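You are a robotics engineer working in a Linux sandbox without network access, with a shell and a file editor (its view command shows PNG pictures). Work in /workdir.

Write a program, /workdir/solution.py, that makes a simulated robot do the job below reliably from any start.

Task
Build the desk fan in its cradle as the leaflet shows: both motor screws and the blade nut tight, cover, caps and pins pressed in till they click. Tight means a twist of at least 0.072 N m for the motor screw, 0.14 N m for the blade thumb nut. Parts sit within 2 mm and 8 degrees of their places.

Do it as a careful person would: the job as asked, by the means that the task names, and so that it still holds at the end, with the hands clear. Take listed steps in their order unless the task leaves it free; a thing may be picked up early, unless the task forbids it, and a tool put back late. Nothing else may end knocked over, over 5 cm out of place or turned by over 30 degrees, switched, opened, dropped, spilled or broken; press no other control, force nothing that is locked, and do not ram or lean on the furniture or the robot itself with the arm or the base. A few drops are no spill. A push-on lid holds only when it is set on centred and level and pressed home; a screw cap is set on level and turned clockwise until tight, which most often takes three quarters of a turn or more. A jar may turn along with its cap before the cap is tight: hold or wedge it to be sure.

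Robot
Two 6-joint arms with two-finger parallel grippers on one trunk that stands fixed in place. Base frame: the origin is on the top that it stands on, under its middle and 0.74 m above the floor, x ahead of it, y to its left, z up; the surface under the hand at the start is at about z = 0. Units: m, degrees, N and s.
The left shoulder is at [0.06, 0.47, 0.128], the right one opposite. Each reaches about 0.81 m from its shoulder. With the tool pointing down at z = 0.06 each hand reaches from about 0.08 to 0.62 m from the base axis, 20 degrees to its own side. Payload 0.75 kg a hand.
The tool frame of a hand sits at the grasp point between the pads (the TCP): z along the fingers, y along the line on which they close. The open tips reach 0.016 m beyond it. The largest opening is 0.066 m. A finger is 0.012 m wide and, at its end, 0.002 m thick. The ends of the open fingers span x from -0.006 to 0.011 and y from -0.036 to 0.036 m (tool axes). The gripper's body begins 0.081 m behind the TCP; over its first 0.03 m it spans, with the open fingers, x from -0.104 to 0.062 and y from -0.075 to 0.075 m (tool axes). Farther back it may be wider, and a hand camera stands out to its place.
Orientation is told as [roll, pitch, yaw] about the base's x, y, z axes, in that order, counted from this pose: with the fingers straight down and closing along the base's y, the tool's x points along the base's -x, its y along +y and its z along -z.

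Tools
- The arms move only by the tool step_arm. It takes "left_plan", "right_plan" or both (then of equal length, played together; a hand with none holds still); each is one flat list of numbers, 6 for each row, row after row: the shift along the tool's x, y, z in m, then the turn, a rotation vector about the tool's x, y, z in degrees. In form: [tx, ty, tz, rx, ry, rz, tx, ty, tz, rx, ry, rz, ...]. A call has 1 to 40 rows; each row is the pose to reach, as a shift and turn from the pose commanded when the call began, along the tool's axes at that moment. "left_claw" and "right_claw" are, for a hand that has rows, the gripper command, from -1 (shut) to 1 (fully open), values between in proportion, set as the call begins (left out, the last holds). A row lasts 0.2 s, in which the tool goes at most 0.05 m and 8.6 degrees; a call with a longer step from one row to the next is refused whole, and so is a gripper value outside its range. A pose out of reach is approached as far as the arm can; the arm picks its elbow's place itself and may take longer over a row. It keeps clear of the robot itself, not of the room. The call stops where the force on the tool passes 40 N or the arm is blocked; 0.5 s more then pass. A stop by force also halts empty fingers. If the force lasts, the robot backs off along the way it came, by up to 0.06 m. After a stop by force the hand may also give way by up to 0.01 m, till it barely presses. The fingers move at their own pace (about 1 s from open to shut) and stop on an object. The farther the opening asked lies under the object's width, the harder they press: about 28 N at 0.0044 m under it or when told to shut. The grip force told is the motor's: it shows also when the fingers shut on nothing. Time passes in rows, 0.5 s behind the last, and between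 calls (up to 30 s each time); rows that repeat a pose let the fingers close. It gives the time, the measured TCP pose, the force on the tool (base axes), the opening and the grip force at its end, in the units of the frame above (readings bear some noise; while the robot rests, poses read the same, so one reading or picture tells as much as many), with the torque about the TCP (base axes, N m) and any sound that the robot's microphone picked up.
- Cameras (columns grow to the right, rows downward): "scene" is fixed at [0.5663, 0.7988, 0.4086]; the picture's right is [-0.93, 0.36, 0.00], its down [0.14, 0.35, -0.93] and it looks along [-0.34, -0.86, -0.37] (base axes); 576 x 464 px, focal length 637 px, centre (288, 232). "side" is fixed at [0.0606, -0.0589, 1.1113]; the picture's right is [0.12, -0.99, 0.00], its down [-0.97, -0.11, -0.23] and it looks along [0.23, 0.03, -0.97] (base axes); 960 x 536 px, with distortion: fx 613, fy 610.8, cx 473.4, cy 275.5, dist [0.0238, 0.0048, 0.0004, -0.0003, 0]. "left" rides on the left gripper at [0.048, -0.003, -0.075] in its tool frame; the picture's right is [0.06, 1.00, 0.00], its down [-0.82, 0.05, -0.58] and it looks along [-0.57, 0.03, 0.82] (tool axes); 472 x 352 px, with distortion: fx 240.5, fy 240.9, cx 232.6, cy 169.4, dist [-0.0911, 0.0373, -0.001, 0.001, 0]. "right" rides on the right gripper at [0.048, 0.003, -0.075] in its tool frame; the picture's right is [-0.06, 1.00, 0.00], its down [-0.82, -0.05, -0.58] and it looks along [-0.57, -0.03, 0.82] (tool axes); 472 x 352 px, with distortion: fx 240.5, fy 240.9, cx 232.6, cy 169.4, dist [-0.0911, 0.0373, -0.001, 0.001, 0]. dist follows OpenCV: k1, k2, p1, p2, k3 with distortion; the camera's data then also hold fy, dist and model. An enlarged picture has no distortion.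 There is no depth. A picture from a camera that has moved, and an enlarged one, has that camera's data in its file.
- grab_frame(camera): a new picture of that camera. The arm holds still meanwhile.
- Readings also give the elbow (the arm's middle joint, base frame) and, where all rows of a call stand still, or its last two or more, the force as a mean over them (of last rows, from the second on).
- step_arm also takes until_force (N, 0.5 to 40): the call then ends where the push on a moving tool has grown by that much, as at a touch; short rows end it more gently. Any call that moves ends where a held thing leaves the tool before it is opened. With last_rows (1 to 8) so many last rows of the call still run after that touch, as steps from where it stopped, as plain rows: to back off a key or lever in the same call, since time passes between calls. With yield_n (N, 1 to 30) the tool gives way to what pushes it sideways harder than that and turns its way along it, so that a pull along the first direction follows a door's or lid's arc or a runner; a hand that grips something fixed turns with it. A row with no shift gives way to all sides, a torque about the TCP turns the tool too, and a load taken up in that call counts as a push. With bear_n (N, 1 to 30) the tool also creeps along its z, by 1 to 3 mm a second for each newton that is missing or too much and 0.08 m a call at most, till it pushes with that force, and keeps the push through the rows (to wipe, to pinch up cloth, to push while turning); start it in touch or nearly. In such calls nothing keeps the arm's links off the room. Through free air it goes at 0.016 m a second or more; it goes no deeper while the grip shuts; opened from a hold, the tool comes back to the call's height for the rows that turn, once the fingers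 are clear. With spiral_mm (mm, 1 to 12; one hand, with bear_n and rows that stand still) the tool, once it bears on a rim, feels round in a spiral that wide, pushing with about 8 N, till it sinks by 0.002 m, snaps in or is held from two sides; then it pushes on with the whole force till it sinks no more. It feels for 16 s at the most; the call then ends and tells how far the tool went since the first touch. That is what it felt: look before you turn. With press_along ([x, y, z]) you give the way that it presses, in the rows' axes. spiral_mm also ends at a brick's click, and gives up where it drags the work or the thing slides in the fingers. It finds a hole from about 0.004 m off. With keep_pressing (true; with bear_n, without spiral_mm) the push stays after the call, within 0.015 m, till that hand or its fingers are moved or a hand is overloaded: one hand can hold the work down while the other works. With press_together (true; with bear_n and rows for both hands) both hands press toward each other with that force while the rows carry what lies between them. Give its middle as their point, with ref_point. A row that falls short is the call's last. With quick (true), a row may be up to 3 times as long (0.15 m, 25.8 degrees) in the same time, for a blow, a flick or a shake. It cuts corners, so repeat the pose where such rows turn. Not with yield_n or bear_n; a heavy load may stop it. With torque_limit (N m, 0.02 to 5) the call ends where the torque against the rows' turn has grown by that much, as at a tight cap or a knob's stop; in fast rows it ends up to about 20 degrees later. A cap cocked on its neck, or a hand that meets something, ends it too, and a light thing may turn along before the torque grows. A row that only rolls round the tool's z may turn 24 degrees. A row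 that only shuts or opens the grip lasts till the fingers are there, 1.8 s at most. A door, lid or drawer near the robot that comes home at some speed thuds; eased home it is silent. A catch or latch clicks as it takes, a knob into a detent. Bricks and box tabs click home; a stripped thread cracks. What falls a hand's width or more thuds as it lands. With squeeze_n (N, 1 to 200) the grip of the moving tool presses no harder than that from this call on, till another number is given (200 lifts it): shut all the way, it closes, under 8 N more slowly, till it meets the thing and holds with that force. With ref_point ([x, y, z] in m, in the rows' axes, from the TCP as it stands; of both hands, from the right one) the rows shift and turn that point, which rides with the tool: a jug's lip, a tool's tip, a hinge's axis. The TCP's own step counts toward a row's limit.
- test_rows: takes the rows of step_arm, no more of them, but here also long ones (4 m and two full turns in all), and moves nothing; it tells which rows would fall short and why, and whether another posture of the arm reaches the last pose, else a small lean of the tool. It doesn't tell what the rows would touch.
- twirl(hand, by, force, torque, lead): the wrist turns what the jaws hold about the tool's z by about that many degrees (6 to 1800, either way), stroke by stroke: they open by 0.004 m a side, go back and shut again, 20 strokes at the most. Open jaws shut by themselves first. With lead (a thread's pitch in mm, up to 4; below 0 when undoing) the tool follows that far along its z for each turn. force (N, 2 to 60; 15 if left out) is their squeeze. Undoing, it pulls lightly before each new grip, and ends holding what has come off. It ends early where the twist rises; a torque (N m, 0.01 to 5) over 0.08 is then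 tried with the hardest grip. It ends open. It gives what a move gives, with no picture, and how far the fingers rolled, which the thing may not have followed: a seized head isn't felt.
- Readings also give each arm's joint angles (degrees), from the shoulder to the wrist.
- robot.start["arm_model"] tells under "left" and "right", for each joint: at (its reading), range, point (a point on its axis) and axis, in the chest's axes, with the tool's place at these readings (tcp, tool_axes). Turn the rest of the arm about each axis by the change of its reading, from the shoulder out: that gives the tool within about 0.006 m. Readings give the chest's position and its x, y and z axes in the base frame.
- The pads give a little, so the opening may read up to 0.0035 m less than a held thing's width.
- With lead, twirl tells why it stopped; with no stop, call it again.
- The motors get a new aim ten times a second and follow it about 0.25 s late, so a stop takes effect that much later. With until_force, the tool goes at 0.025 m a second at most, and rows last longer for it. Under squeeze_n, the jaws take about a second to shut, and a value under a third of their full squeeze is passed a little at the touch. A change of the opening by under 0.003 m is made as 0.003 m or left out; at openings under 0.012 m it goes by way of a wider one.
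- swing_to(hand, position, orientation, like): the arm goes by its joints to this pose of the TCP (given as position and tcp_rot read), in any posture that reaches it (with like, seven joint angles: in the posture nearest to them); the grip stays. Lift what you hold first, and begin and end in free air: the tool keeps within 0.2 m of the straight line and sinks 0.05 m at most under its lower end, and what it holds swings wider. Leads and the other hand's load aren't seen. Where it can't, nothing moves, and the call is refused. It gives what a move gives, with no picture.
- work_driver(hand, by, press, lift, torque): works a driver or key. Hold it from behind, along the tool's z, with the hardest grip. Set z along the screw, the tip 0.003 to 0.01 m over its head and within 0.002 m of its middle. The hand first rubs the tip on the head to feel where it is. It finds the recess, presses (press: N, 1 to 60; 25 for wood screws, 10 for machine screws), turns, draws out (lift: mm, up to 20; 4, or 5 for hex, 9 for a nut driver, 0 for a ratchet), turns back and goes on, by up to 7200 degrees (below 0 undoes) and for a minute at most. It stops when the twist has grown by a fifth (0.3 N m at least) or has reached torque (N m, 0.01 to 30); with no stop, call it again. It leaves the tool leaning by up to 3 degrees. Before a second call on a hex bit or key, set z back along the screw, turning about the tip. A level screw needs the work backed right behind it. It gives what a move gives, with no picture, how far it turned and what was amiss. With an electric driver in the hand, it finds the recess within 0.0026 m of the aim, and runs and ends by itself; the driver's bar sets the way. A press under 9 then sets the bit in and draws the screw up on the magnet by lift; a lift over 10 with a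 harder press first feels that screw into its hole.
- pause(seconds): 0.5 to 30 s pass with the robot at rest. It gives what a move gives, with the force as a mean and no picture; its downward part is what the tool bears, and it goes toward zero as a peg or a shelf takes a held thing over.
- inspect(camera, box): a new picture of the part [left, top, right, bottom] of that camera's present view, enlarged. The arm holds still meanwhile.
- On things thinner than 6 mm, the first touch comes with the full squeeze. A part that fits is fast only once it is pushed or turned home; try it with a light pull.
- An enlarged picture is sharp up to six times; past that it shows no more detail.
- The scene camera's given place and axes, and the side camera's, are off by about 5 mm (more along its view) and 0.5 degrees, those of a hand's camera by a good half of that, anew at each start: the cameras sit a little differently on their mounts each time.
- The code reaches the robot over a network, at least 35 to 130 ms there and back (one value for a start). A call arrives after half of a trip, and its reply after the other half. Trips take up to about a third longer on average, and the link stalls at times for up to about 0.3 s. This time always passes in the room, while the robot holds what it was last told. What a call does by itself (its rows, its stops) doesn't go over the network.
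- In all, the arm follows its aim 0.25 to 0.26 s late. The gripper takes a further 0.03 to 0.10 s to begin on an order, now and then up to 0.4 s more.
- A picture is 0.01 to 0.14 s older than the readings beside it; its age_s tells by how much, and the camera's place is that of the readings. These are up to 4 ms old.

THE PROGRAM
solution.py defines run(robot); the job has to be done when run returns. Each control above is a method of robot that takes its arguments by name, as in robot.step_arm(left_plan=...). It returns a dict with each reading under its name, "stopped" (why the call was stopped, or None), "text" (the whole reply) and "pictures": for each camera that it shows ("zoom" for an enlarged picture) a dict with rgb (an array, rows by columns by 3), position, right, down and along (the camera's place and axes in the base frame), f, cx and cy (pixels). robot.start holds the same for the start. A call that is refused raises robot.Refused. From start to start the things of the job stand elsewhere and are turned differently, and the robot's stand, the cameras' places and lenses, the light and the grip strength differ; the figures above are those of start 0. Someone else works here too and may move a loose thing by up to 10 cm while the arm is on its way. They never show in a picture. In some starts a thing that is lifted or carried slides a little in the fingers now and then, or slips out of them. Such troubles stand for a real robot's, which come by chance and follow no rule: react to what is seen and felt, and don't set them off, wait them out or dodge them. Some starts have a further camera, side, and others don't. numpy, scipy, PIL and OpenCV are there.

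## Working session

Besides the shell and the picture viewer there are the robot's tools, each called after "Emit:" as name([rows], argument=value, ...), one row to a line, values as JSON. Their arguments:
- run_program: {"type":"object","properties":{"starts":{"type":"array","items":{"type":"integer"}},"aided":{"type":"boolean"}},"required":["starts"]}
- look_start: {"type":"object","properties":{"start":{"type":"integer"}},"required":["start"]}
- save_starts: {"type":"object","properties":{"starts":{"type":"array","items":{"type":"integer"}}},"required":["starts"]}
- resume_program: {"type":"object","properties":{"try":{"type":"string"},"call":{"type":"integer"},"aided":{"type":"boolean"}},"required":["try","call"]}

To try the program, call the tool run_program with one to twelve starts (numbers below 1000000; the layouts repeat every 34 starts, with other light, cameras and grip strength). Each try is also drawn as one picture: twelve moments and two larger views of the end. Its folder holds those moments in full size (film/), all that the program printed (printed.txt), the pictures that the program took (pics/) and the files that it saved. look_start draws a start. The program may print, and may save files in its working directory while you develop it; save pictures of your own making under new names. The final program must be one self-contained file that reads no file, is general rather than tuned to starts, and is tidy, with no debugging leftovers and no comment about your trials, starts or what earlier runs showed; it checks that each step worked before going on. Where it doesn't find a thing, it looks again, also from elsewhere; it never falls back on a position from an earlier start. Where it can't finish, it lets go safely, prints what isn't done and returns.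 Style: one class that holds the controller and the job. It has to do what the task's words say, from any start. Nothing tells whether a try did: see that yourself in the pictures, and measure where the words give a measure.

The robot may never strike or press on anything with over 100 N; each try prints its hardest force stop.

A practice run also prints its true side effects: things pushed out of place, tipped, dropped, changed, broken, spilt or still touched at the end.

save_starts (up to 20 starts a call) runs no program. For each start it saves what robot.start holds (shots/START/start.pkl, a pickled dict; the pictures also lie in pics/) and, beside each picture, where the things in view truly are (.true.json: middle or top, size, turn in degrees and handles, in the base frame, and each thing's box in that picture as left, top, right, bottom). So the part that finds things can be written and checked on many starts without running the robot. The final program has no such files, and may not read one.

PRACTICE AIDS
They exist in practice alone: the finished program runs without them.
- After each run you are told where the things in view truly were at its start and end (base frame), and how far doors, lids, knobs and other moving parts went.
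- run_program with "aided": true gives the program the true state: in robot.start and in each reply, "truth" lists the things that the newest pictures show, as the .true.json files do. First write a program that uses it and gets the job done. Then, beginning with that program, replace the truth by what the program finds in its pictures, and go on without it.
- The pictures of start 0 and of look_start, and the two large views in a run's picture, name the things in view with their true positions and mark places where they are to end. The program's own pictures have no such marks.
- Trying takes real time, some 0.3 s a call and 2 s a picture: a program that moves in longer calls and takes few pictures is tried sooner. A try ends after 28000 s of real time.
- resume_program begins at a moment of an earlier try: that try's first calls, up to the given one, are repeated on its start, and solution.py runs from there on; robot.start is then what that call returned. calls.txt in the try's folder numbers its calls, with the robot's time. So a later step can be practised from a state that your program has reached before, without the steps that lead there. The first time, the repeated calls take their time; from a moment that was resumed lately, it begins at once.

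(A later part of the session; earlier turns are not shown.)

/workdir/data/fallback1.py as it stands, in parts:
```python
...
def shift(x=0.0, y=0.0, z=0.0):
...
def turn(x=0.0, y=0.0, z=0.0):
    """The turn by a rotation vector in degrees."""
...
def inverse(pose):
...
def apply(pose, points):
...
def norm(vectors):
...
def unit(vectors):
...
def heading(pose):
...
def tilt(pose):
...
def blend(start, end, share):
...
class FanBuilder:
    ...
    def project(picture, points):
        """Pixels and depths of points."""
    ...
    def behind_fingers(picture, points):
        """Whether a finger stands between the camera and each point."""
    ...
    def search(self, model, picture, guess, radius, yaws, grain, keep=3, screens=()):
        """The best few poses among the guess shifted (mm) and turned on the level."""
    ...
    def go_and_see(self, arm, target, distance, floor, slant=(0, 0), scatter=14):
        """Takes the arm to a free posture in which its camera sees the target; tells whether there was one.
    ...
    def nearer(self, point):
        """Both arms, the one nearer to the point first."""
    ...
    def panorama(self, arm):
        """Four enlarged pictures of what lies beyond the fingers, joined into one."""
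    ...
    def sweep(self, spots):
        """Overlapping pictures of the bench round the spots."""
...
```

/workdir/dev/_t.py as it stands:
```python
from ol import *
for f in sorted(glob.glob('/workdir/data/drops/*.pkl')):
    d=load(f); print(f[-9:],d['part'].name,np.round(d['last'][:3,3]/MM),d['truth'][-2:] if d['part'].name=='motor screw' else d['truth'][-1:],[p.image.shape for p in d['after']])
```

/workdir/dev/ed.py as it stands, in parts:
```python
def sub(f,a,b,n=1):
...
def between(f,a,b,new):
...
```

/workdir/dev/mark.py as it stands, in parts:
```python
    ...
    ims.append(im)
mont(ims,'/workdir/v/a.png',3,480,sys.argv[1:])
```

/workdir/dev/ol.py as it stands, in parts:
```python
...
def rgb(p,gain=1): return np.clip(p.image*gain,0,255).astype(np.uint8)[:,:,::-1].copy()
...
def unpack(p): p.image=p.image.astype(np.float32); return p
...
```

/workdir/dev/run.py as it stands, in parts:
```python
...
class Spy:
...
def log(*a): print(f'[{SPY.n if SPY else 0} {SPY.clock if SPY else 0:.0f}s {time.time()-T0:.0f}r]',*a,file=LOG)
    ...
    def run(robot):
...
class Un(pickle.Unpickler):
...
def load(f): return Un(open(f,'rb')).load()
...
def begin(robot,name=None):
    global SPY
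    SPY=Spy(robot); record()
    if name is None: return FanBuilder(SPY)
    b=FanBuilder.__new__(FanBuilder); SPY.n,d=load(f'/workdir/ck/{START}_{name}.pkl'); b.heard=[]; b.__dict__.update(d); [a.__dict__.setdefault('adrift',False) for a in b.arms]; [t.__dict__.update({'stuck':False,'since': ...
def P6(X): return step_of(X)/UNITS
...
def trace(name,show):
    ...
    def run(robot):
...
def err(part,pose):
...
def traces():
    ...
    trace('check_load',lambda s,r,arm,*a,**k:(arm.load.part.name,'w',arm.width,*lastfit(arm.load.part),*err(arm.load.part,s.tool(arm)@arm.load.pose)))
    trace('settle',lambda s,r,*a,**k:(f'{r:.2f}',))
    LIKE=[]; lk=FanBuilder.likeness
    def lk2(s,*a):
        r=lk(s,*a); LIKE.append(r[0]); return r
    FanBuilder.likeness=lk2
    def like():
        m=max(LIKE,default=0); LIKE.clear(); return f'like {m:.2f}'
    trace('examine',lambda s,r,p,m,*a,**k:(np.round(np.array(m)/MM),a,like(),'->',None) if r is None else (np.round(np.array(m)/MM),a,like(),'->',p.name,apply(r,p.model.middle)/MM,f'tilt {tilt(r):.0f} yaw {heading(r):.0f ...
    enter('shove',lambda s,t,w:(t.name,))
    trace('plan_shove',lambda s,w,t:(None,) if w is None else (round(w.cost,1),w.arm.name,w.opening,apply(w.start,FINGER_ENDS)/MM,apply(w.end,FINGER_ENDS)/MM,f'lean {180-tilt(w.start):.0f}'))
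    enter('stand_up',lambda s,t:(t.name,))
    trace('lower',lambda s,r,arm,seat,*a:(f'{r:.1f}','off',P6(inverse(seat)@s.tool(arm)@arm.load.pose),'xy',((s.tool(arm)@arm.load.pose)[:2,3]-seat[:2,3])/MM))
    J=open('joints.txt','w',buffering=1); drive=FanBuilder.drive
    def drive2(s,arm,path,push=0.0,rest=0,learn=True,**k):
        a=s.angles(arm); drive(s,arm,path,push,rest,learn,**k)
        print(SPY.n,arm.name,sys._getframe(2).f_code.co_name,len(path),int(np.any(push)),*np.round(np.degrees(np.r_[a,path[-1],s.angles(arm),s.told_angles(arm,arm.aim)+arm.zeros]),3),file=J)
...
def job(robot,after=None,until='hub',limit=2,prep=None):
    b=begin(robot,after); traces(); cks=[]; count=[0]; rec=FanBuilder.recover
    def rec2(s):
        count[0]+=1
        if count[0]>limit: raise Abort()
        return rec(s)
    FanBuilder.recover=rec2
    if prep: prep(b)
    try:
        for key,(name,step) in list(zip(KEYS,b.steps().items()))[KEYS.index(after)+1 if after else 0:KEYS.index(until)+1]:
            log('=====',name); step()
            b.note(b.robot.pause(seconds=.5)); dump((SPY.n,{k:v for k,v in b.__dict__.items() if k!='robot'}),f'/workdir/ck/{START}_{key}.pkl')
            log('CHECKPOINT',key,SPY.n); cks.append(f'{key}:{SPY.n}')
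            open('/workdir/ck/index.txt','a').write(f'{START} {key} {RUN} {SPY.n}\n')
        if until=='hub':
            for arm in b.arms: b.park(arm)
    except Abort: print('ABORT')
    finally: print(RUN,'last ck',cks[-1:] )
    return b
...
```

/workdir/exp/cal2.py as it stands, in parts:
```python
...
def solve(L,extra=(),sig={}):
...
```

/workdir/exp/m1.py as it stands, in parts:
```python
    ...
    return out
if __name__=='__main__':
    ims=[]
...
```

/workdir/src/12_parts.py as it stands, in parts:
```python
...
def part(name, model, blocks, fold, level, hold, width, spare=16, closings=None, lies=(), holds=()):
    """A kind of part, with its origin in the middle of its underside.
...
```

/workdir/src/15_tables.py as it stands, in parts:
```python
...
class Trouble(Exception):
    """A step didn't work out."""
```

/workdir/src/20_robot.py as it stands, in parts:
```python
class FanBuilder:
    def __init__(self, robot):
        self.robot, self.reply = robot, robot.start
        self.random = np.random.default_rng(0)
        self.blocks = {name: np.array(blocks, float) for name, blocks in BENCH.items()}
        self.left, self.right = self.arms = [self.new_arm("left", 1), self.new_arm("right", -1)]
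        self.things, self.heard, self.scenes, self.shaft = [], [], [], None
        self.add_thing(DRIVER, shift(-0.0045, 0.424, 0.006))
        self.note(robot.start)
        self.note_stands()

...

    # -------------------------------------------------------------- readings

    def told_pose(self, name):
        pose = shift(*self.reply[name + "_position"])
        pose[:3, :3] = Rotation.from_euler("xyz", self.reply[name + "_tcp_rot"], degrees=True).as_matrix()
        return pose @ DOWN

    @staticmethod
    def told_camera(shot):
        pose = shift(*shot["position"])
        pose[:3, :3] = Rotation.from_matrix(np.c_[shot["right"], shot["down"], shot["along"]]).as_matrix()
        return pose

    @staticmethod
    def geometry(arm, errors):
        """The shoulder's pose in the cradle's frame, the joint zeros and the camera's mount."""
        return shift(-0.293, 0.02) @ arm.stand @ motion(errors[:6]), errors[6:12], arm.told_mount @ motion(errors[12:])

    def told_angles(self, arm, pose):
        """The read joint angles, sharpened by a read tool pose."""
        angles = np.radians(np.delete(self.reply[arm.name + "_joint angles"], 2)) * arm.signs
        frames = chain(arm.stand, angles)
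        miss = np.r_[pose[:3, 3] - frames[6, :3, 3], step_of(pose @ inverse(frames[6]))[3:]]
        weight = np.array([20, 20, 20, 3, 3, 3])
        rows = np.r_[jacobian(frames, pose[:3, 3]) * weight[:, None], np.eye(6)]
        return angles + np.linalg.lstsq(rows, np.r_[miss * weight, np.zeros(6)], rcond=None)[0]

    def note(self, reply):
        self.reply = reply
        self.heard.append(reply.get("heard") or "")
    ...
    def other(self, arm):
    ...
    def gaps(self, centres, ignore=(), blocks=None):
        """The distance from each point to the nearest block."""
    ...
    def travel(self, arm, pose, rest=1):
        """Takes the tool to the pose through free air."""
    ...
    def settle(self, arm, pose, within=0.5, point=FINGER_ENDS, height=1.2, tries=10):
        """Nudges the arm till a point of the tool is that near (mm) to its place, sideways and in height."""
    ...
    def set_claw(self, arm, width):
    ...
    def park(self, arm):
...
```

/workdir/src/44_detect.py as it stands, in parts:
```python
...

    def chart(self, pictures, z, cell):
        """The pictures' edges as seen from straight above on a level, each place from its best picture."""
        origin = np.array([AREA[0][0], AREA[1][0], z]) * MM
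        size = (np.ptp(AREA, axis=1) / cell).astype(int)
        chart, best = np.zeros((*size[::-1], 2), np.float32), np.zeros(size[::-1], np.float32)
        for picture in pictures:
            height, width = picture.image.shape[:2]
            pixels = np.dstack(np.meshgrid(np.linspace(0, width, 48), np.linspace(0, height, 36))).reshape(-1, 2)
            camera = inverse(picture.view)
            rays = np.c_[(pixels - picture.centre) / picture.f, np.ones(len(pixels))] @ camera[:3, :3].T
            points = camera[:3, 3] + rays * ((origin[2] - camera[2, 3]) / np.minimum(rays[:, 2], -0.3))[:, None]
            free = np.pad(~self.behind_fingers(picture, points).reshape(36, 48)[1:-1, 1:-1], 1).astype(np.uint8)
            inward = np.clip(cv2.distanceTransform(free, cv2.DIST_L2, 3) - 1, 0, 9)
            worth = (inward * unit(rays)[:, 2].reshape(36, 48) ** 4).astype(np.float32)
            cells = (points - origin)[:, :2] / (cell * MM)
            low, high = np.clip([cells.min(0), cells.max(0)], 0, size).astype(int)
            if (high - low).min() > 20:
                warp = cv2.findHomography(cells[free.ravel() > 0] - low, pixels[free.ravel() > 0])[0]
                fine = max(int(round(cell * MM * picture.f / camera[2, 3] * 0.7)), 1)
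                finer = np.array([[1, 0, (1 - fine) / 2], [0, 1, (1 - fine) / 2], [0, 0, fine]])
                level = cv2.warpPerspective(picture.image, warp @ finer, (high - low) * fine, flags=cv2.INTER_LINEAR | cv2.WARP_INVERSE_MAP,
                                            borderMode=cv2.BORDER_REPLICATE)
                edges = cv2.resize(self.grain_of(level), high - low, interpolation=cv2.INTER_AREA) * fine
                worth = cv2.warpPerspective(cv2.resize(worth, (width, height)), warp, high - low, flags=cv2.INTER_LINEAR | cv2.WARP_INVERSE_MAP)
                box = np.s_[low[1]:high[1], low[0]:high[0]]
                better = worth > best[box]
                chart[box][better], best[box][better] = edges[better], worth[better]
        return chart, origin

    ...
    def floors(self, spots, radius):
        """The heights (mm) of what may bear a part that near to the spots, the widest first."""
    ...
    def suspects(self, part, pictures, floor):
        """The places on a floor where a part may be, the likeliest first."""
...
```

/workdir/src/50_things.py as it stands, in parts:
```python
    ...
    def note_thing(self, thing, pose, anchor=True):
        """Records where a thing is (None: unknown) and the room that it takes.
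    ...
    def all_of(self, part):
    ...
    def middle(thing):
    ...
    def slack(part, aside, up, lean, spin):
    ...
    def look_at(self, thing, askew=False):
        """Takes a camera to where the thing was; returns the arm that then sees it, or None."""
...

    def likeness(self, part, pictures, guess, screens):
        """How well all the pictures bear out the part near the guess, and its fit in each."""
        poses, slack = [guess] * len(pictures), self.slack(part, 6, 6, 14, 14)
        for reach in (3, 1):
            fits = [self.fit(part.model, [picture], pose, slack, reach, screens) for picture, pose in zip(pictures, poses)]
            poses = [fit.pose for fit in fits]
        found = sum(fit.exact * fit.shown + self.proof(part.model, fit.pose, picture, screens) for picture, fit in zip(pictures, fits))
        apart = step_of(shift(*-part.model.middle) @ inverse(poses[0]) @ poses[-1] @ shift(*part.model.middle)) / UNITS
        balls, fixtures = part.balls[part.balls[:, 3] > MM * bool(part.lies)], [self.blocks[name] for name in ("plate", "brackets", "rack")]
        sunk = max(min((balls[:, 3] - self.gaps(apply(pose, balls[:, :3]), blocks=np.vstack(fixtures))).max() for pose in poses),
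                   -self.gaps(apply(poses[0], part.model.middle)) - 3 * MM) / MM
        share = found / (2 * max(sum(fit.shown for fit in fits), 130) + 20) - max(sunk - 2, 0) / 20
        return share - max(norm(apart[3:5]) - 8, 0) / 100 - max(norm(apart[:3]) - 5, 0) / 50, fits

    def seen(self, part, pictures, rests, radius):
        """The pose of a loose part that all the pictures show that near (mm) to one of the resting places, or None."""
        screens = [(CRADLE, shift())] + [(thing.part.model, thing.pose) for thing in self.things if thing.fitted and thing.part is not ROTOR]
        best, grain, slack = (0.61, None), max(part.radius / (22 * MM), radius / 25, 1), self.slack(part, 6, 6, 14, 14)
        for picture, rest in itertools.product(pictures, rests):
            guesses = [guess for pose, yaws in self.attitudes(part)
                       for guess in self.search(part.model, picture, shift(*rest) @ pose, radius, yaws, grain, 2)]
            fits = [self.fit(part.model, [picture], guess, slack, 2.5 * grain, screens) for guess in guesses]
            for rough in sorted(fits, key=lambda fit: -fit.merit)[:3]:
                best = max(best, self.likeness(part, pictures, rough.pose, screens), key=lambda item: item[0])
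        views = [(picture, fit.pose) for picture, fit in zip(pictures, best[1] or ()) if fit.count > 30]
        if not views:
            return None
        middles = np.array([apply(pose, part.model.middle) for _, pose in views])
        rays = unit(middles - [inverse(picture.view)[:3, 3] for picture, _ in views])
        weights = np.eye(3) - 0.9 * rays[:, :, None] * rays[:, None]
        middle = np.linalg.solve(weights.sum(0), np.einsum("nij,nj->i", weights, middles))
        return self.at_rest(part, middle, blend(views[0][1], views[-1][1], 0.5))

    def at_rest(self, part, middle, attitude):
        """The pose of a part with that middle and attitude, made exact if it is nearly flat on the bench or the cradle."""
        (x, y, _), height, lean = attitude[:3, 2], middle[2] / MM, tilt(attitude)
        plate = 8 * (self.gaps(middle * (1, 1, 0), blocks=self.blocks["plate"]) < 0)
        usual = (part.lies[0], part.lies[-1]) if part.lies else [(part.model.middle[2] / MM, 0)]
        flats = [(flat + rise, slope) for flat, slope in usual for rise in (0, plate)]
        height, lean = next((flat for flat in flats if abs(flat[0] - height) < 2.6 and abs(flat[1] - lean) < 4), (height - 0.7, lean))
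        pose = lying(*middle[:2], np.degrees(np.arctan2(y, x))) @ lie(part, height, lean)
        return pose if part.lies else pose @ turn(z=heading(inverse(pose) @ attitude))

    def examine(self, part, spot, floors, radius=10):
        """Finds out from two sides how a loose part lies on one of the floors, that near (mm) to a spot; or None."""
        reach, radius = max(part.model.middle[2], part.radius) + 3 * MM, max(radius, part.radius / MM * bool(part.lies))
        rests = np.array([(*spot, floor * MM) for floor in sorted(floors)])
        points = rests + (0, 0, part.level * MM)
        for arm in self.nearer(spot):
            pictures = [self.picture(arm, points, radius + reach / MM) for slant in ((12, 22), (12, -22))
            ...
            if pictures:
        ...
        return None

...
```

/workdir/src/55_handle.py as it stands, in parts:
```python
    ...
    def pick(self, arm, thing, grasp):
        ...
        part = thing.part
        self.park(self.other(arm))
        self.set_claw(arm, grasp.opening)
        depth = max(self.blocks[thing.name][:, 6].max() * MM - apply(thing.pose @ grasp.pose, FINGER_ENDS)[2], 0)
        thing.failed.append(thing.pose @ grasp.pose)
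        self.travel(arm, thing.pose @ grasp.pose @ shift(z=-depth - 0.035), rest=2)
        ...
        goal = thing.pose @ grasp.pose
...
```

```bash
cd /workdir; cat > dev/chg.py <<'E'
from ol import *
def change(self,before,after):
    """How much each pixel of a picture differs from an earlier one from the same place."""
    camera=inverse(after.view); height,width=after.image.shape[:2]
    pixels=np.array([(0,0),(width,0),(0,height),(width,height)],float)
    rays=np.c_[(pixels-after.centre)/after.f,np.ones(4)]@camera[:3,:3].T
    points=camera[:3,3]+rays*((0.03-camera[2,3])/rays[:,2])[:,None]
    warp=cv2.getPerspectiveTransform(np.float32(self.project(before,points)[0]),np.float32(pixels))
    old=cv2.warpPerspective(before.image,warp,(width,height),borderMode=cv2.BORDER_REPLICATE)
    new=after.image
    old,new=(cv2.GaussianBlur(x,(0,0),0.8) for x in (old,new))
    old=old*np.median(new/np.maximum(old,1),axis=(0,1)).astype(np.float32)
    k=np.ones((3,3),np.uint8)
    d=np.maximum(np.maximum(new-cv2.dilate(old,k),cv2.erode(old,k)-new),np.maximum(old-cv2.dilate(new,k),cv2.erode(new,k)-old))
    return np.maximum(d,0).max(2),old,new
if __name__=='__main__':
    ims=[]
    for n in sys.argv[1:]:
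        d=load(f'/workdir/data/drops/{n}.pkl')
        for a,b in zip(d['after'],d['before']):
            unpack(a);unpack(b); c,old,new=change(B,b,a)
            ims+=[rgb(a),cv2.cvtColor(np.clip(c*12,0,255).astype(np.uint8),cv2.COLOR_GRAY2BGR)]
    ims=[cv2.resize(i,(432,324),interpolation=cv2.INTER_AREA) for i in ims]
    cv2.imwrite('/workdir/v/a.png',np.vstack([np.hstack(ims[i:i+4]) for i in range(0,len(ims),4)]))
E
cd dev; python3 chg.py 35_1 36_0 36_1 36_2
```

```text
(no output)
```

View /workdir/v/a.png

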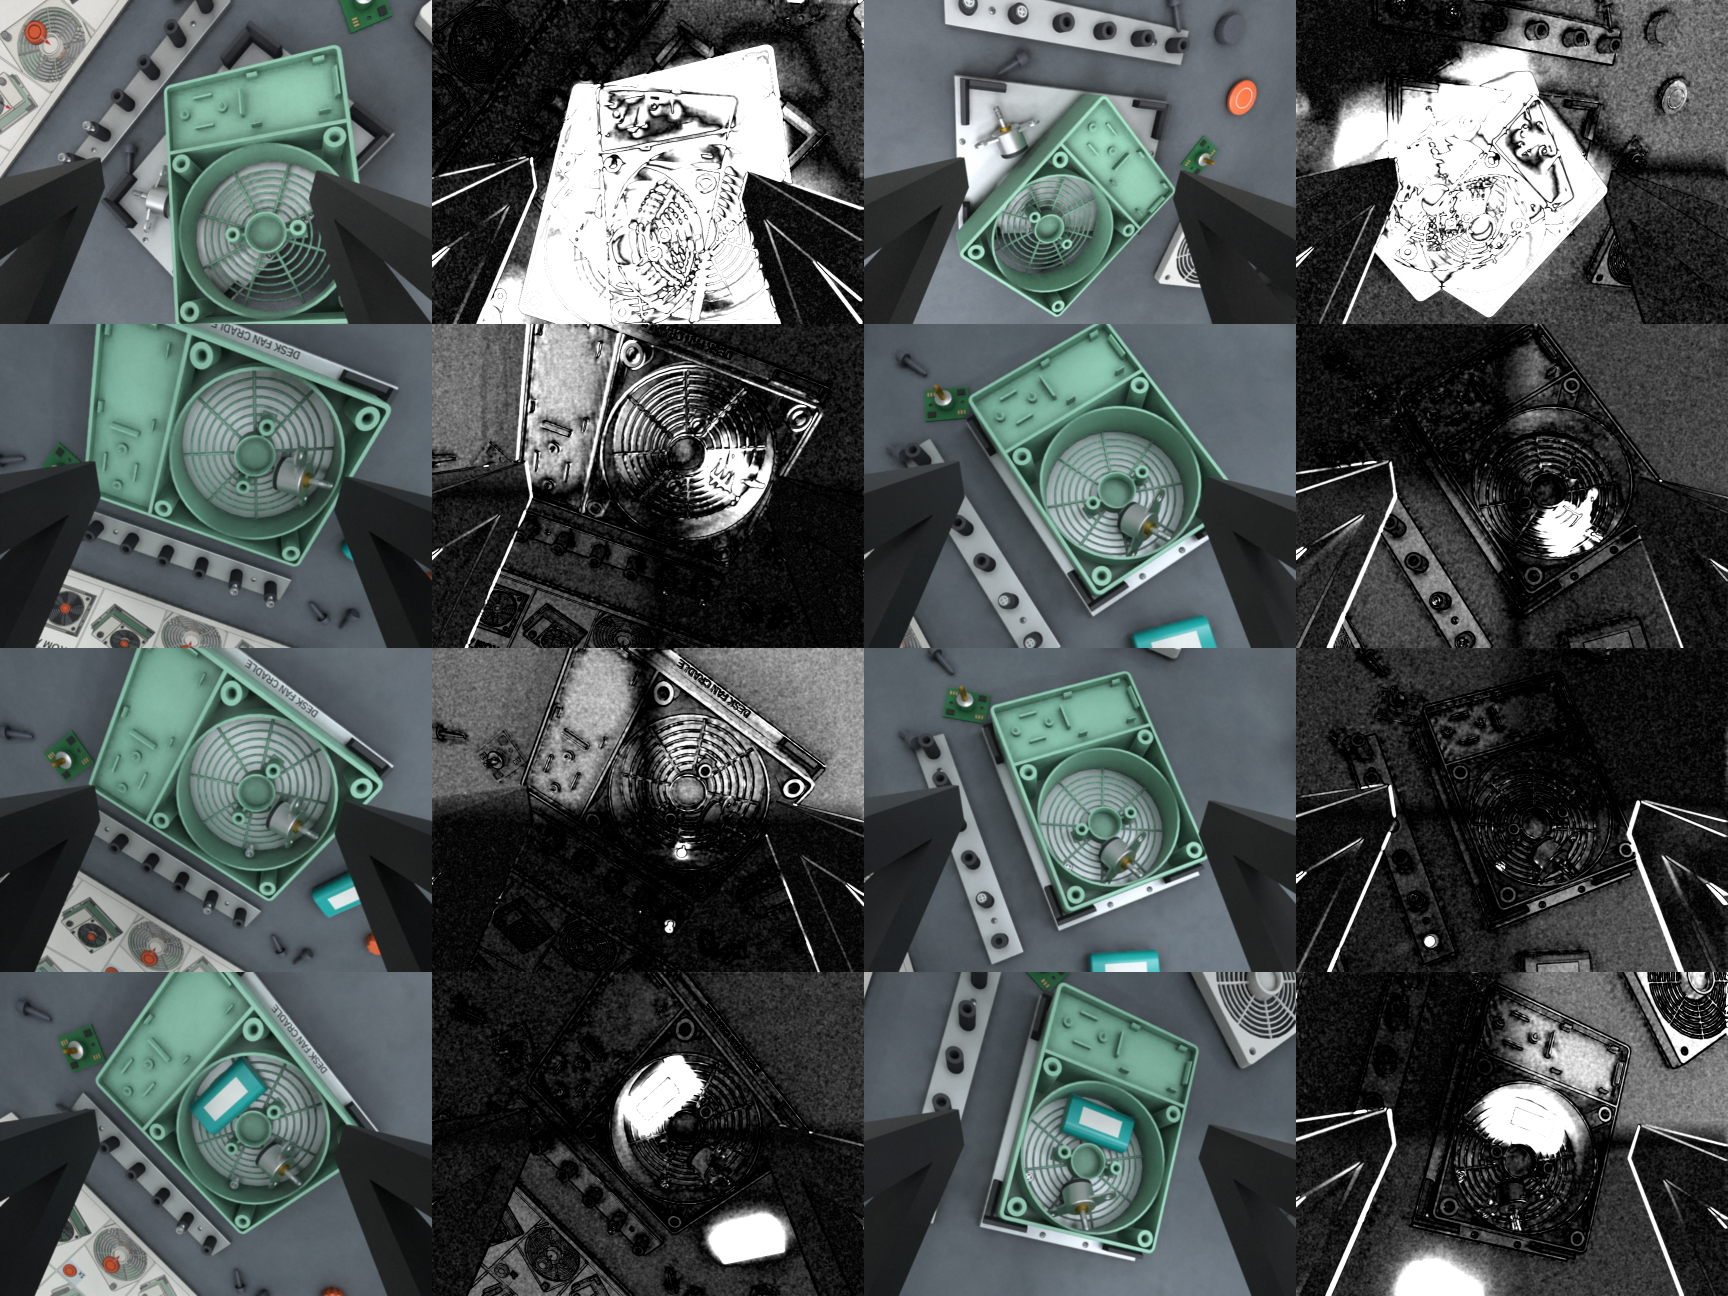

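```bash
cd /workdir; cat > dev/chg.py <<'E'
from ol import *
def change(self,before,after):
    camera=inverse(after.view); height,width=after.image.shape[:2]
    pixels=np.dstack(np.meshgrid(np.linspace(0,width,96),np.linspace(0,height,72))).reshape(-1,2)
    rays=np.c_[(pixels-after.centre)/after.f,np.ones(len(pixels))]@camera[:3,:3].T
    points=camera[:3,3]+rays*((0.03-camera[2,3])/rays[:,2])[:,None]
    warp=cv2.findHomography(self.project(before,points)[0],pixels)[0]
    old=cv2.warpPerspective(before.image,warp,(width,height),borderMode=cv2.BORDER_REPLICATE)
    old,new=(np.log(cv2.GaussianBlur(x,(0,0),0.8)+25) for x in (old,after.image))
    ratio=new-old; usual=np.median(ratio)
    old=old+cv2.GaussianBlur(np.clip(ratio,usual-.25,usual+.25),(0,0),12)
    k=np.ones((5,5),np.uint8)
    d=np.max([new-cv2.dilate(old,k),cv2.erode(old,k)-new,old-cv2.dilate(new,k),cv2.erode(new,k)-old],axis=(0,3))
    hidden=np.pad(self.behind_fingers(after,points).reshape(72,96)[1:-1,1:-1],1,constant_values=True)
    hidden=cv2.resize(cv2.dilate(hidden.astype(np.uint8),np.ones((3,3))),(width,height))>0
    return np.where(hidden,0.04,np.clip((d-.02)/.05,0,1)).astype(np.float32)
def middles(self,part,pictures,count=3):
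    size=min(max(part.radius,part.model.middle[2]),0.03)
    grid=np.mgrid[-0.17:0.2:0.003,-0.2:0.2:0.003,0.004:0.09:0.003].reshape(3,-1).T
    score=1
    for p in pictures:
        u=np.round(self.project(p,grid)[0]).astype(int)+1
        sg=0.5*size*p.f/0.3
        m=np.pad(cv2.GaussianBlur(p.change,(0,0),sg),1,constant_values=.04)
        score=score*m[np.clip(u[:,1],0,len(m)-1),np.clip(u[:,0],0,m.shape[1]-1)]
    out=[]
    for _ in range(count):
        i=score.argmax(); out.append((grid[i],score[i]**.5)); score=score*(norm(grid-grid[i])>2*size+.004)
    return out
if __name__=='__main__':
    ims=[]
    for n in sys.argv[1:] or [f[-8:-4] for f in sorted(glob.glob('/workdir/data/drops/*.pkl'))]:
        d=load(f'/workdir/data/drops/{n}.pkl')
        for a,b in zip(d['after'],d['before']):
            unpack(a);unpack(b); a.change=change(B,b,a)
            ims+=[rgb(a),cv2.cvtColor(np.clip(a.change*255,0,255).astype(np.uint8),cv2.COLOR_GRAY2BGR)]
        ms=middles(B,d['part'],d['after']); tr_=[np.array(t[1]) for t in d['truth']]
        print(n,d['part'].name,[(np.round(min((m/MM-t for t in tr_),key=norm)).tolist(),round(float(s),2)) for m,s in ms])
    if len(ims)<=20:
        ims=[cv2.resize(i,(432,324),interpolation=cv2.INTER_AREA) for i in ims]
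        cv2.imwrite('/workdir/v/a.png',np.vstack([np.hstack(ims[i:i+4]) for i in range(0,len(ims),4)]))
E
cd dev; python3 chg.py
```

```text
35_0 housing [([61.0, -0.0, -17.0], 0.97), ([-17.0, 18.0, -35.0], 0.94), ([13.0, 18.0, 25.0], 0.93)]
35_1 motor [([5.0, -15.0, 18.0], 0.93), ([-133.0, -42.0, 57.0], 0.87), ([-82.0, -75.0, 36.0], 0.85)]
36_0 motor [([1.0, -7.0, -9.0], 0.63), ([13.0, -4.0, 54.0], 0.34), ([-47.0, -163.0, 39.0], 0.06)]
36_1 motor screw [([-0.0, 40.0, 4.0], 0.5), ([-2.0, -1.0, 8.0], 0.35), ([6.0, 40.0, -17.0], 0.28)]
36_2 battery [([-1.0, -1.0, 5.0], 0.79), ([47.0, 176.0, -16.0], 0.63), ([-1.0, 11.0, 68.0], 0.53)]
36_3 blade nut [([2.0, 1.0, 2.0], 0.8), ([-1.0, -2.0, 35.0], 0.52), ([5.0, -23.0, -19.0], 0.15)]
36_4 speed board [([42.0, 28.0, -3.0], 0.11), ([12.0, 52.0, 48.0], 0.11), ([81.0, -20.0, -6.0], 0.04)]
36_5 speed wheel cap [([1.0, 11.0, 6.0], 0.4), ([4.0, 20.0, 39.0], 0.25), ([-26.0, 53.0, 81.0], 0.13)]
51_0 motor [([1.0, 3.0, -10.0], 0.73), ([1.0, -12.0, 53.0], 0.32), ([-53.0, -45.0, 65.0], 0.07)]
51_1 motor screw [([0.0, -1.0, 64.0], 0.18), ([0.0, 2.0, 40.0], 0.18), ([-45.0, 34.0, 58.0], 0.17)]
51_2 battery [([36.0, -6.0, 7.0], 0.14), ([96.0, -15.0, 79.0], 0.07), ([-21.0, -198.0, -5.0], 0.04)]
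51_3 blade nut [([0.0, -5.0, -9.0], 0.77), ([12.0, 1.0, -39.0], 0.55), ([-3.0, -8.0, 24.0], 0.47)]
51_4 speed board [([3.0, 14.0, 13.0], 0.4), ([3.0, 26.0, 73.0], 0.36), ([51.0, -22.0, -5.0], 0.13)]
51_5 speed wheel cap [([7.0, 2.0, -3.0], 0.59), ([4.0, 11.0, 30.0], 0.45), ([1.0, 20.0, 63.0], 0.12)]
51_6 motor screw [([2.0, -2.0, -1.0], 0.76), ([2.0, 1.0, 23.0], 0.3), ([-19.0, -8.0, 59.0], 0.27)]
51_7 hub cap [([-0.0, -2.0, -3.0], 0.97), ([-3.0, -5.0, -48.0], 0.79), ([21.0, 1.0, 36.0], 0.41)]
51_8 battery cover [([-7.0, 44.0, 7.0], 0.91), ([-25.0, 20.0, -50.0], 0.74), ([38.0, 26.0, -35.0], 0.36)]
51_9 front guard [([1.0, -103.0, -9.0], 0.91), ([-2.0, -4.0, 18.0], 0.91), ([-23.0, 68.0, -66.0], 0.91)]
54_0 motor [([6.0, 1.0, -6.0], 0.58), ([-15.0, -8.0, 54.0], 0.27), ([-51.0, -17.0, -30.0], 0.06)]
54_1 motor screw [([2.0, -1.0, -4.0], 0.57), ([-3.0, 40.0, 7.0], 0.52), ([3.0, 43.0, -14.0], 0.3)]
54_3 blade nut [([1.0, -1.0, 2.0], 0.93), ([163.0, 20.0, -13.0], 0.89), ([148.0, 20.0, 17.0], 0.7)]
54_4 speed board [([4.0, 4.0, -26.0], 0.71), ([31.0, -35.0, -65.0], 0.12), ([34.0, -26.0, 19.0], 0.06)]
54_5 speed wheel cap [([3.0, 1.0, -10.0], 0.72), ([3.0, 10.0, 23.0], 0.55), ([-12.0, 28.0, 53.0], 0.26)]
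54_7 hub cap [([0.0, -2.0, -2.0], 0.97), ([3.0, -2.0, -47.0], 0.78), ([15.0, -38.0, -23.0], 0.23)]
54_8 battery cover [([-22.0, -9.0, -6.0], 0.86), ([35.0, 3.0, 21.0], 0.78), ([-19.0, 15.0, 54.0], 0.55)]
54_9 front guard [([33.0, -37.0, -64.0], 0.97), ([9.0, -34.0, -4.0], 0.95), ([-30.0, -46.0, -55.0], 0.93)]
```

```bash
cd /workdir; cp -r src data/src_bak11; cd dev; cat > _e.py <<'E'
from ed import *
f='src/50_things.py'
between(f,'    @staticmethod\n    def attitudes','    def likeness','''    @staticmethod
    def attitudes(part, tumbled):
        """How a loose part may lie at the origin, each with the turns on the level that make it look different.

        tumbled: whether it may be propped up any way.
        """
        if part.lies:
            lies = [(part.level, lean) for lean in range(180, 40 if part is TIPPED_MOTOR else 0, -22)] if tumbled else part.lies
            return [(lie(part, height, lean), range(0, 360 if 10 < lean < 170 else 1, 8)) for height, lean in lies]
        pitch = 360 // (part.fold or 360)
        leans = [shift(z=0.009 * lean * part.radius) @ turn(y=lean) @ turn(z=spin)
                 for lean in (17, 34, 51)[:3 if tumbled else 1] for spin in range(0, pitch, 45 if tumbled else 60)]
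        return [(shift(), range(0, pitch, 5))] + [(lean, range(0, 360, 5 if part.fold else 45)) for lean in leans]

''')
between(f,'    def seen(','    def at_rest','''    def seen(self, kinds, pictures, rests, radius, tumbled):
        """The kind and pose of a loose part that all the pictures show that near (mm) to a resting place, or None."""
        screens = [(CRADLE, shift())] + [(thing.part.model, thing.pose) for thing in self.things if thing.fitted and thing.part is not ROTOR]
        best, kind = (0.61, ()), None
        for part, picture, rest in itertools.product(kinds, pictures, rests):
            grain = max(part.radius / (22 * MM), radius / 25, 1)
            guesses = [guess for pose, yaws in self.attitudes(part, tumbled)
                       for guess in self.search(part.model, picture, shift(*rest) @ pose, radius, yaws, grain, 2)]
            fits = [self.fit(part.model, [picture], guess, self.slack(part, 6, 6, 14, 14), 2.5 * grain, screens) for guess in guesses]
            for rough in sorted(fits, key=lambda fit: -fit.merit)[:4 if tumbled else 3]:
                result = self.likeness(part, pictures, rough.pose, screens)
                if result[0] > best[0]:
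                    best, kind = result, part
        views = [(picture, fit.pose) for picture, fit in zip(pictures, best[1]) if fit.count > 30]
        if not views:
            return None
        middles = np.array([apply(pose, kind.model.middle) for _, pose in views])
        rays = unit(middles - [inverse(picture.view)[:3, 3] for picture, _ in views])
        weights = np.eye(3) - 0.9 * rays[:, :, None] * rays[:, None]
        middle = np.linalg.solve(weights.sum(0), np.einsum("nij,nj->i", weights, middles))
        return SimpleNamespace(part=kind, pose=self.at_rest(kind, middle, blend(views[0][1], views[-1][1], 0.5)))

''')
between(f,'    def examine(',None,'''    def examine(self, kinds, spot, floors, radius=10, tumbled=False):
        """Finds out from two sides how a loose part lies on one of the floors, that near (mm) to a spot; or None."""
        part = kinds[0]
        reach = max(part.model.middle[2], part.radius) + 3 * MM
        radius = max(radius, kinds[-1].radius / MM * bool(kinds[-1].lies))
        rests = np.array([(*spot, floor * MM) for floor in sorted(floors)])
        points = rests + (0, 0, part.level * MM)
        for arm in self.nearer(spot):
            pictures = [self.picture(arm, points, radius + reach / MM) for slant in ((12, 22), (12, -22))
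                        if self.go_and_see(arm, points[-1], 0.12 + reach + radius * MM, points[-1, 2] + 0.05, slant, 7)]
            if pictures:
                return self.seen(kinds, pictures, rests, radius, tumbled)
        return None

    def remember(self, arm, thing):
        """Takes two pictures of the cradle, against which a small thing will stand out should it fall there."""
        if thing.part.radius < 0.05 and thing.part is not DRIVER:
            self.scenes = {thing.name: [(arm, self.panorama(arm)) for aside in (20, -20)
                                        if self.go_and_see(arm, (0.025, 0, 0.03), 0.31, 0.15, (10, aside), 4)]}

    def changes(self, thing):
        """The places round the cradle where something of the thing's size has turned up since it was taken."""
        size = min(max(thing.part.radius, thing.part.model.middle[2]), 0.025)
        grid = np.mgrid[-0.16:0.19:0.003, -0.19:0.19:0.003, 0.003:0.09:0.003].reshape(3, -1).T
        score = np.full(len(grid), float(thing.name in self.scenes))
        for arm, before in self.scenes.get(thing.name, ()):
            self.park(self.other(arm))
            self.travel(arm, before.read + arm.zeros, rest=2)
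            self.set_claw(arm, OPEN)
            self.settle(arm, before.tool, 0.6)
            after = self.panorama(arm)
            change = np.pad(cv2.GaussianBlur(self.difference(before, after), (0, 0), size * after.f / 0.6), 1, constant_values=0.04)
            columns, rows = np.clip(self.project(after, grid)[0] + 1.5, 0, np.array(change.shape[::-1]) - 1).astype(int).T
            score *= change[rows, columns]
        grid, score, middles = grid[score > 0.01], score[score > 0.01], []
        for middle in grid[np.argsort(-score)][:20000]:
            if len(middles) < 3 and all(norm(middle - other) > 2 * size for other in middles) \\
                    and -2 * MM < min(self.gaps(middle), middle[2]) < size + 3 * MM:
                middles.append(middle)
        return middles

    def known(self, found):
        """Whether what was found is a thing whose place is known already."""
        return any(norm(self.middle(found) - self.middle(thing)) < 0.006 for thing in self.all_of(found.part) if thing.pose is not None)

    def strays(self, kinds, pictures, floors=(0,)):
        """Yields what the pictures lead to of loose parts that aren't known yet."""
        tried = []
        for part, floor in itertools.product(kinds, floors):
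            for middle in self.suspects(part, pictures, floor):
                known = [self.middle(thing) for thing in self.all_of(part) if thing.pose is not None]
                if all(norm(middle - other) > 0.011 for other in known + tried):
                    tried.append(middle)
                    found = self.examine(kinds, middle[:2], [floor])
                    if found and not self.known(found):
                        yield found

    def find_pins(self, pictures):
        lost = [pin for pin in self.all_of(PIN) if pin.pose is None]
        for pin, found in zip(lost, self.strays([PIN], pictures)):
            self.note_thing(pin, found.pose)

    def sightings(self, thing, spot):
        """Yields what ever wider looks find of a thing: at a spot, in the cradle, round about, all over the bench."""
        kinds = [MOTOR, TIPPED_MOTOR] if thing.part in (MOTOR, TIPPED_MOTOR) else [thing.part]
        rounds = [SPOTS, [(x + 0.06, y - 0.07) for x, y in SPOTS]]
        if spot is not None:
            if not thing.fallen:
                yield self.examine(kinds, spot, self.floors([spot], 0.012 + thing.part.radius / 2), 12)
            for middle in self.changes(thing):
                yield self.examine(kinds, middle[:2], [middle[2] / MM - kinds[-1].level], 10, True)
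            yield self.examine(kinds, spot, self.floors([spot], 0.035 + thing.part.radius / 2), 35, thing.part.radius > 0.05)
            rounds = [[spot], spot + 0.08 * np.array(CORNERS)] + rounds
        for spots in rounds:
            pictures = self.sweep(spots)
            if pictures:
                yield from self.strays(kinds, pictures, self.floors(spots, 0.09))

    def find(self, thing):
        """Looks for a thing where it was last, then farther and farther off."""
        last, spot = thing.pose, None if thing.pose is None else self.middle(thing)[:2]
        if last is not None and not thing.fallen and tilt(last) < 30 and (self.look_at(thing, True) or self.look_at(thing, True)):
            return
        self.note_thing(thing, None)
        for found in self.sightings(thing, spot):
            if found and not self.known(found):
                thing.part, thing.fallen = found.part, False
                return self.note_thing(thing, found.pose)
        self.note_thing(thing, last)
        raise Trouble(f"the {thing.part.name} wasn't found")
''')
f='src/44_detect.py'
sub(f,'''    def chart(self, pictures, z, cell):''','''    def on_level(self, picture, z, columns):
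        """A grid of the picture's pixels, and where their rays meet a level."""
        (height, width), camera = picture.image.shape[:2], inverse(picture.view)
        pixels = np.dstack(np.meshgrid(np.linspace(0, width, columns), np.linspace(0, height, columns * 3 // 4))).reshape(-1, 2)
        rays = np.c_[(pixels - picture.centre) / picture.f, np.ones(len(pixels))] @ camera[:3, :3].T
        return pixels, camera[:3, 3] + rays * ((z - camera[2, 3]) / np.minimum(rays[:, 2], -0.3))[:, None]

    def difference(self, before, after):
        """How surely each pixel of a picture differs from an earlier one from the same place."""
        size, near = after.image.shape[1::-1], np.ones((5, 5), np.uint8)
        pixels, points = self.on_level(after, 0.03, 96)
        warp = cv2.findHomography(self.project(before, points)[0], pixels)[0]
        old = cv2.warpPerspective(before.image, warp, size, borderMode=cv2.BORDER_REPLICATE)
        old, new = (np.log(cv2.GaussianBlur(image, (0, 0), 0.8) + 25) for image in (old, after.image))
        gain = np.median(new - old)
        old += cv2.GaussianBlur(np.clip(new - old, gain - 0.25, gain + 0.25), (0, 0), 12)
        apart = np.max([np.maximum(a - cv2.dilate(b, near), cv2.erode(b, near) - a) for a, b in ((old, new), (new, old))], (0, 3))
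        hidden = np.pad(self.behind_fingers(after, points).reshape(72, 96)[1:-1, 1:-1], 1, constant_values=True)
        hidden = cv2.resize(cv2.dilate(hidden.astype(np.uint8), near[:3, :3]), size)
        return np.where(hidden, 0.04, np.clip((apart - 0.02) / 0.05, 0, 1)).astype(np.float32)

    def chart(self, pictures, z, cell):''')
between(f,'''            height, width = picture.image.shape[:2]
            pixels = np.dstack(np.meshgrid(np.linspace(0, width, 48)''','''            free = np.pad(''','''            (height, width), camera = picture.image.shape[:2], inverse(picture.view)
            pixels, points = self.on_level(picture, origin[2], 48)
''')
sub(f,"unit(rays)[:, 2]","unit(points - camera[:3, 3])[:, 2]")
sub('src/20_robot.py',"self.things, self.heard, self.scenes, self.shaft = [], [], [], None","self.things, self.heard, self.scenes, self.shaft = [], [], {}, None")
f='src/55_handle.py'
sub(f,'''        self.park(self.other(arm))
        self.set_claw(arm, grasp.opening)
        depth''','''        self.park(self.other(arm))
        self.remember(arm, thing)
        self.set_claw(arm, grasp.opening)
        depth''')
sub(f,'''        self.park(self.other(arm))
        self.set_claw(arm, way.opening)
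        self.travel(arm, way.start @''','''        self.park(self.other(arm))
        self.remember(arm, thing)
        self.set_claw(arm, way.opening)
        self.travel(arm, way.start @''')
f='dev/run.py'
sub(f,"b.heard=[]; b.__dict__.update(d);","b.heard=[]; b.__dict__.update(d); b.scenes={};")
sub(f,"""    trace('examine',lambda s,r,p,m,*a,**k:(np.round(np.array(m)/MM),a,like(),'->',None) if r is None else (np.round(np.array(m)/MM),a,like(),'->',p.name,apply(r,p.model.middle)/MM,f'tilt {tilt(r):.0f} yaw {heading(r):.0f}',*err(p,r)))""",
"""    trace('examine',lambda s,r,p,m,*a,**k:(np.round(np.array(m)/MM),np.round(a[0]),a[1:],like(),'->',None) if r is None else (np.round(np.array(m)/MM),np.round(a[0]),a[1:],like(),'->',r.part.name,s.middle(r)/MM,f'tilt {tilt(r.pose):.0f} yaw {heading(r.pose):.0f}',*err(r.part,r.pose)))
    trace('changes',lambda s,r,t:(t.name,np.round(np.array(r)/MM).tolist()))""")
sub(f,"for k,v in b.__dict__.items() if k!='robot'}),f'/workdir/ck/{START}_{key}.pkl')","for k,v in b.__dict__.items() if k not in('robot','scenes')}),f'/workdir/ck/{START}_{key}.pkl')")
E
python3 _e.py; cat ed.py; grep -n "examine\|strays\|self.seen" ../src/*.py
```

```text
def sub(f,a,b,n=1):
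    f='/workdir/'+f if not f.startswith('/') else f
    s=open(f).read(); assert s.count(a)>=1,(f,a); assert n==0 or s.count(a)==n,(f,a,s.count(a)); open(f,'w').write(s.replace(a,b))
def between(f,a,b,new):
    f='/workdir/'+f; s=open(f).read(); i=s.index(a); j=s.index(b,i+1) if b else len(s); open(f,'w').write(s[:i]+new+s[j:])
../src/50_things.py:188:    def examine(self, kinds, spot, floors, radius=10, tumbled=False):
../src/50_things.py:199:                return self.seen(kinds, pictures, rests, radius, tumbled)
../src/50_things.py:233:    def strays(self, kinds, pictures, floors=(0,)):
../src/50_things.py:241:                    found = self.examine(kinds, middle[:2], [floor])
../src/50_things.py:247:        for pin, found in zip(lost, self.strays([PIN], pictures)):
../src/50_things.py:256:                yield self.examine(kinds, spot, self.floors([spot], 0.012 + thing.part.radius / 2), 12)
../src/50_things.py:258:                yield self.examine(kinds, middle[:2], [middle[2] / MM - kinds[-1].level], 10, True)
../src/50_things.py:259:            yield self.examine(kinds, spot, self.floors([spot], 0.035 + thing.part.radius / 2), 35, thing.part.radius > 0.05)
../src/50_things.py:264:                yield from self.strays(kinds, pictures, self.floors(spots, 0.09))
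```

```bash
cd /workdir/dev; python3 chg.py 51_2 54_8 35_0 51_9; ls ../runs | tail -12; ./lt 076_start20 "DROPPED battery cover" 0 14
```

```text
51_2 battery [([36.0, -6.0, 7.0], 0.14), ([96.0, -15.0, 79.0], 0.07), ([-21.0, -198.0, -5.0], 0.04)]
54_8 battery cover [([-22.0, -9.0, -6.0], 0.86), ([35.0, 3.0, 21.0], 0.78), ([-19.0, 15.0, 54.0], 0.55)]
35_0 housing [([61.0, -0.0, -17.0], 0.97), ([-17.0, 18.0, -35.0], 0.94), ([13.0, 18.0, 25.0], 0.93)]
51_9 front guard [([1.0, -103.0, -9.0], 0.91), ([-2.0, -4.0, 18.0], 0.91), ([-23.0, 68.0, -66.0], 0.91)]
074_start14
075_start13
076_start17
076_start19
076_start20
076_start22
076_start3
076_start4
077_start35
077_start36
077_start51
077_start54
[966 1624s] DROPPED battery cover [11.63 -83.68 96.34] truth [('battery cover', [34.0, -138.0, 24.0], 4.0, 146)]
[967 1626s] TROUBLE test drop of battery cover
[967 1626s] >> recover
[967 1626s] >> find battery cover 3
[972 1633s] examine [11. -83.] ([0, np.float64(54.0), np.float64(64.0), np.float64(24.0), np.float64(11.0)], 35) like 0.54 -> None
[977 1666s] detect battery cover [33.04 -140.89 -5.82 0.25 1.16 -176.43]
[981 1683s] examine [33. -141.] ([0],) like 0.64 -> battery cover [31.95 -141.06 26.42] tilt 29 yaw 4 ERR [-2. -4.5 -0.2]
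[981 1683s] >> set_aside battery cover 3
[981 1683s] plan_shove 23.6 right 0 [100.14 -86.16 7.35] [100.14 -125.16 7.35] lean 0
[981 1683s] >> shove battery cover 3
[984 1706s] settle 0.60
[989 1715s] >> find battery cover 3
[992 1719s] locate battery cover 3 False share 0.39 ex 0.26 n 144 moved [0.12 1.75 -0.91 7.97 -0.14 0.57] ERR [-0. -20.5 1.8]
[994 1722s] locate battery cover 3 False share 0.31 ex 0.18 n 115 moved [-0.66 -0.55 0.99 -3.34 -3.73 -1.83] ERR [-0. -20.5 1.8]
[998 1730s] examine [32. -156.] ([np.float64(19.0), 0], 12) like 0.48 -> None
```

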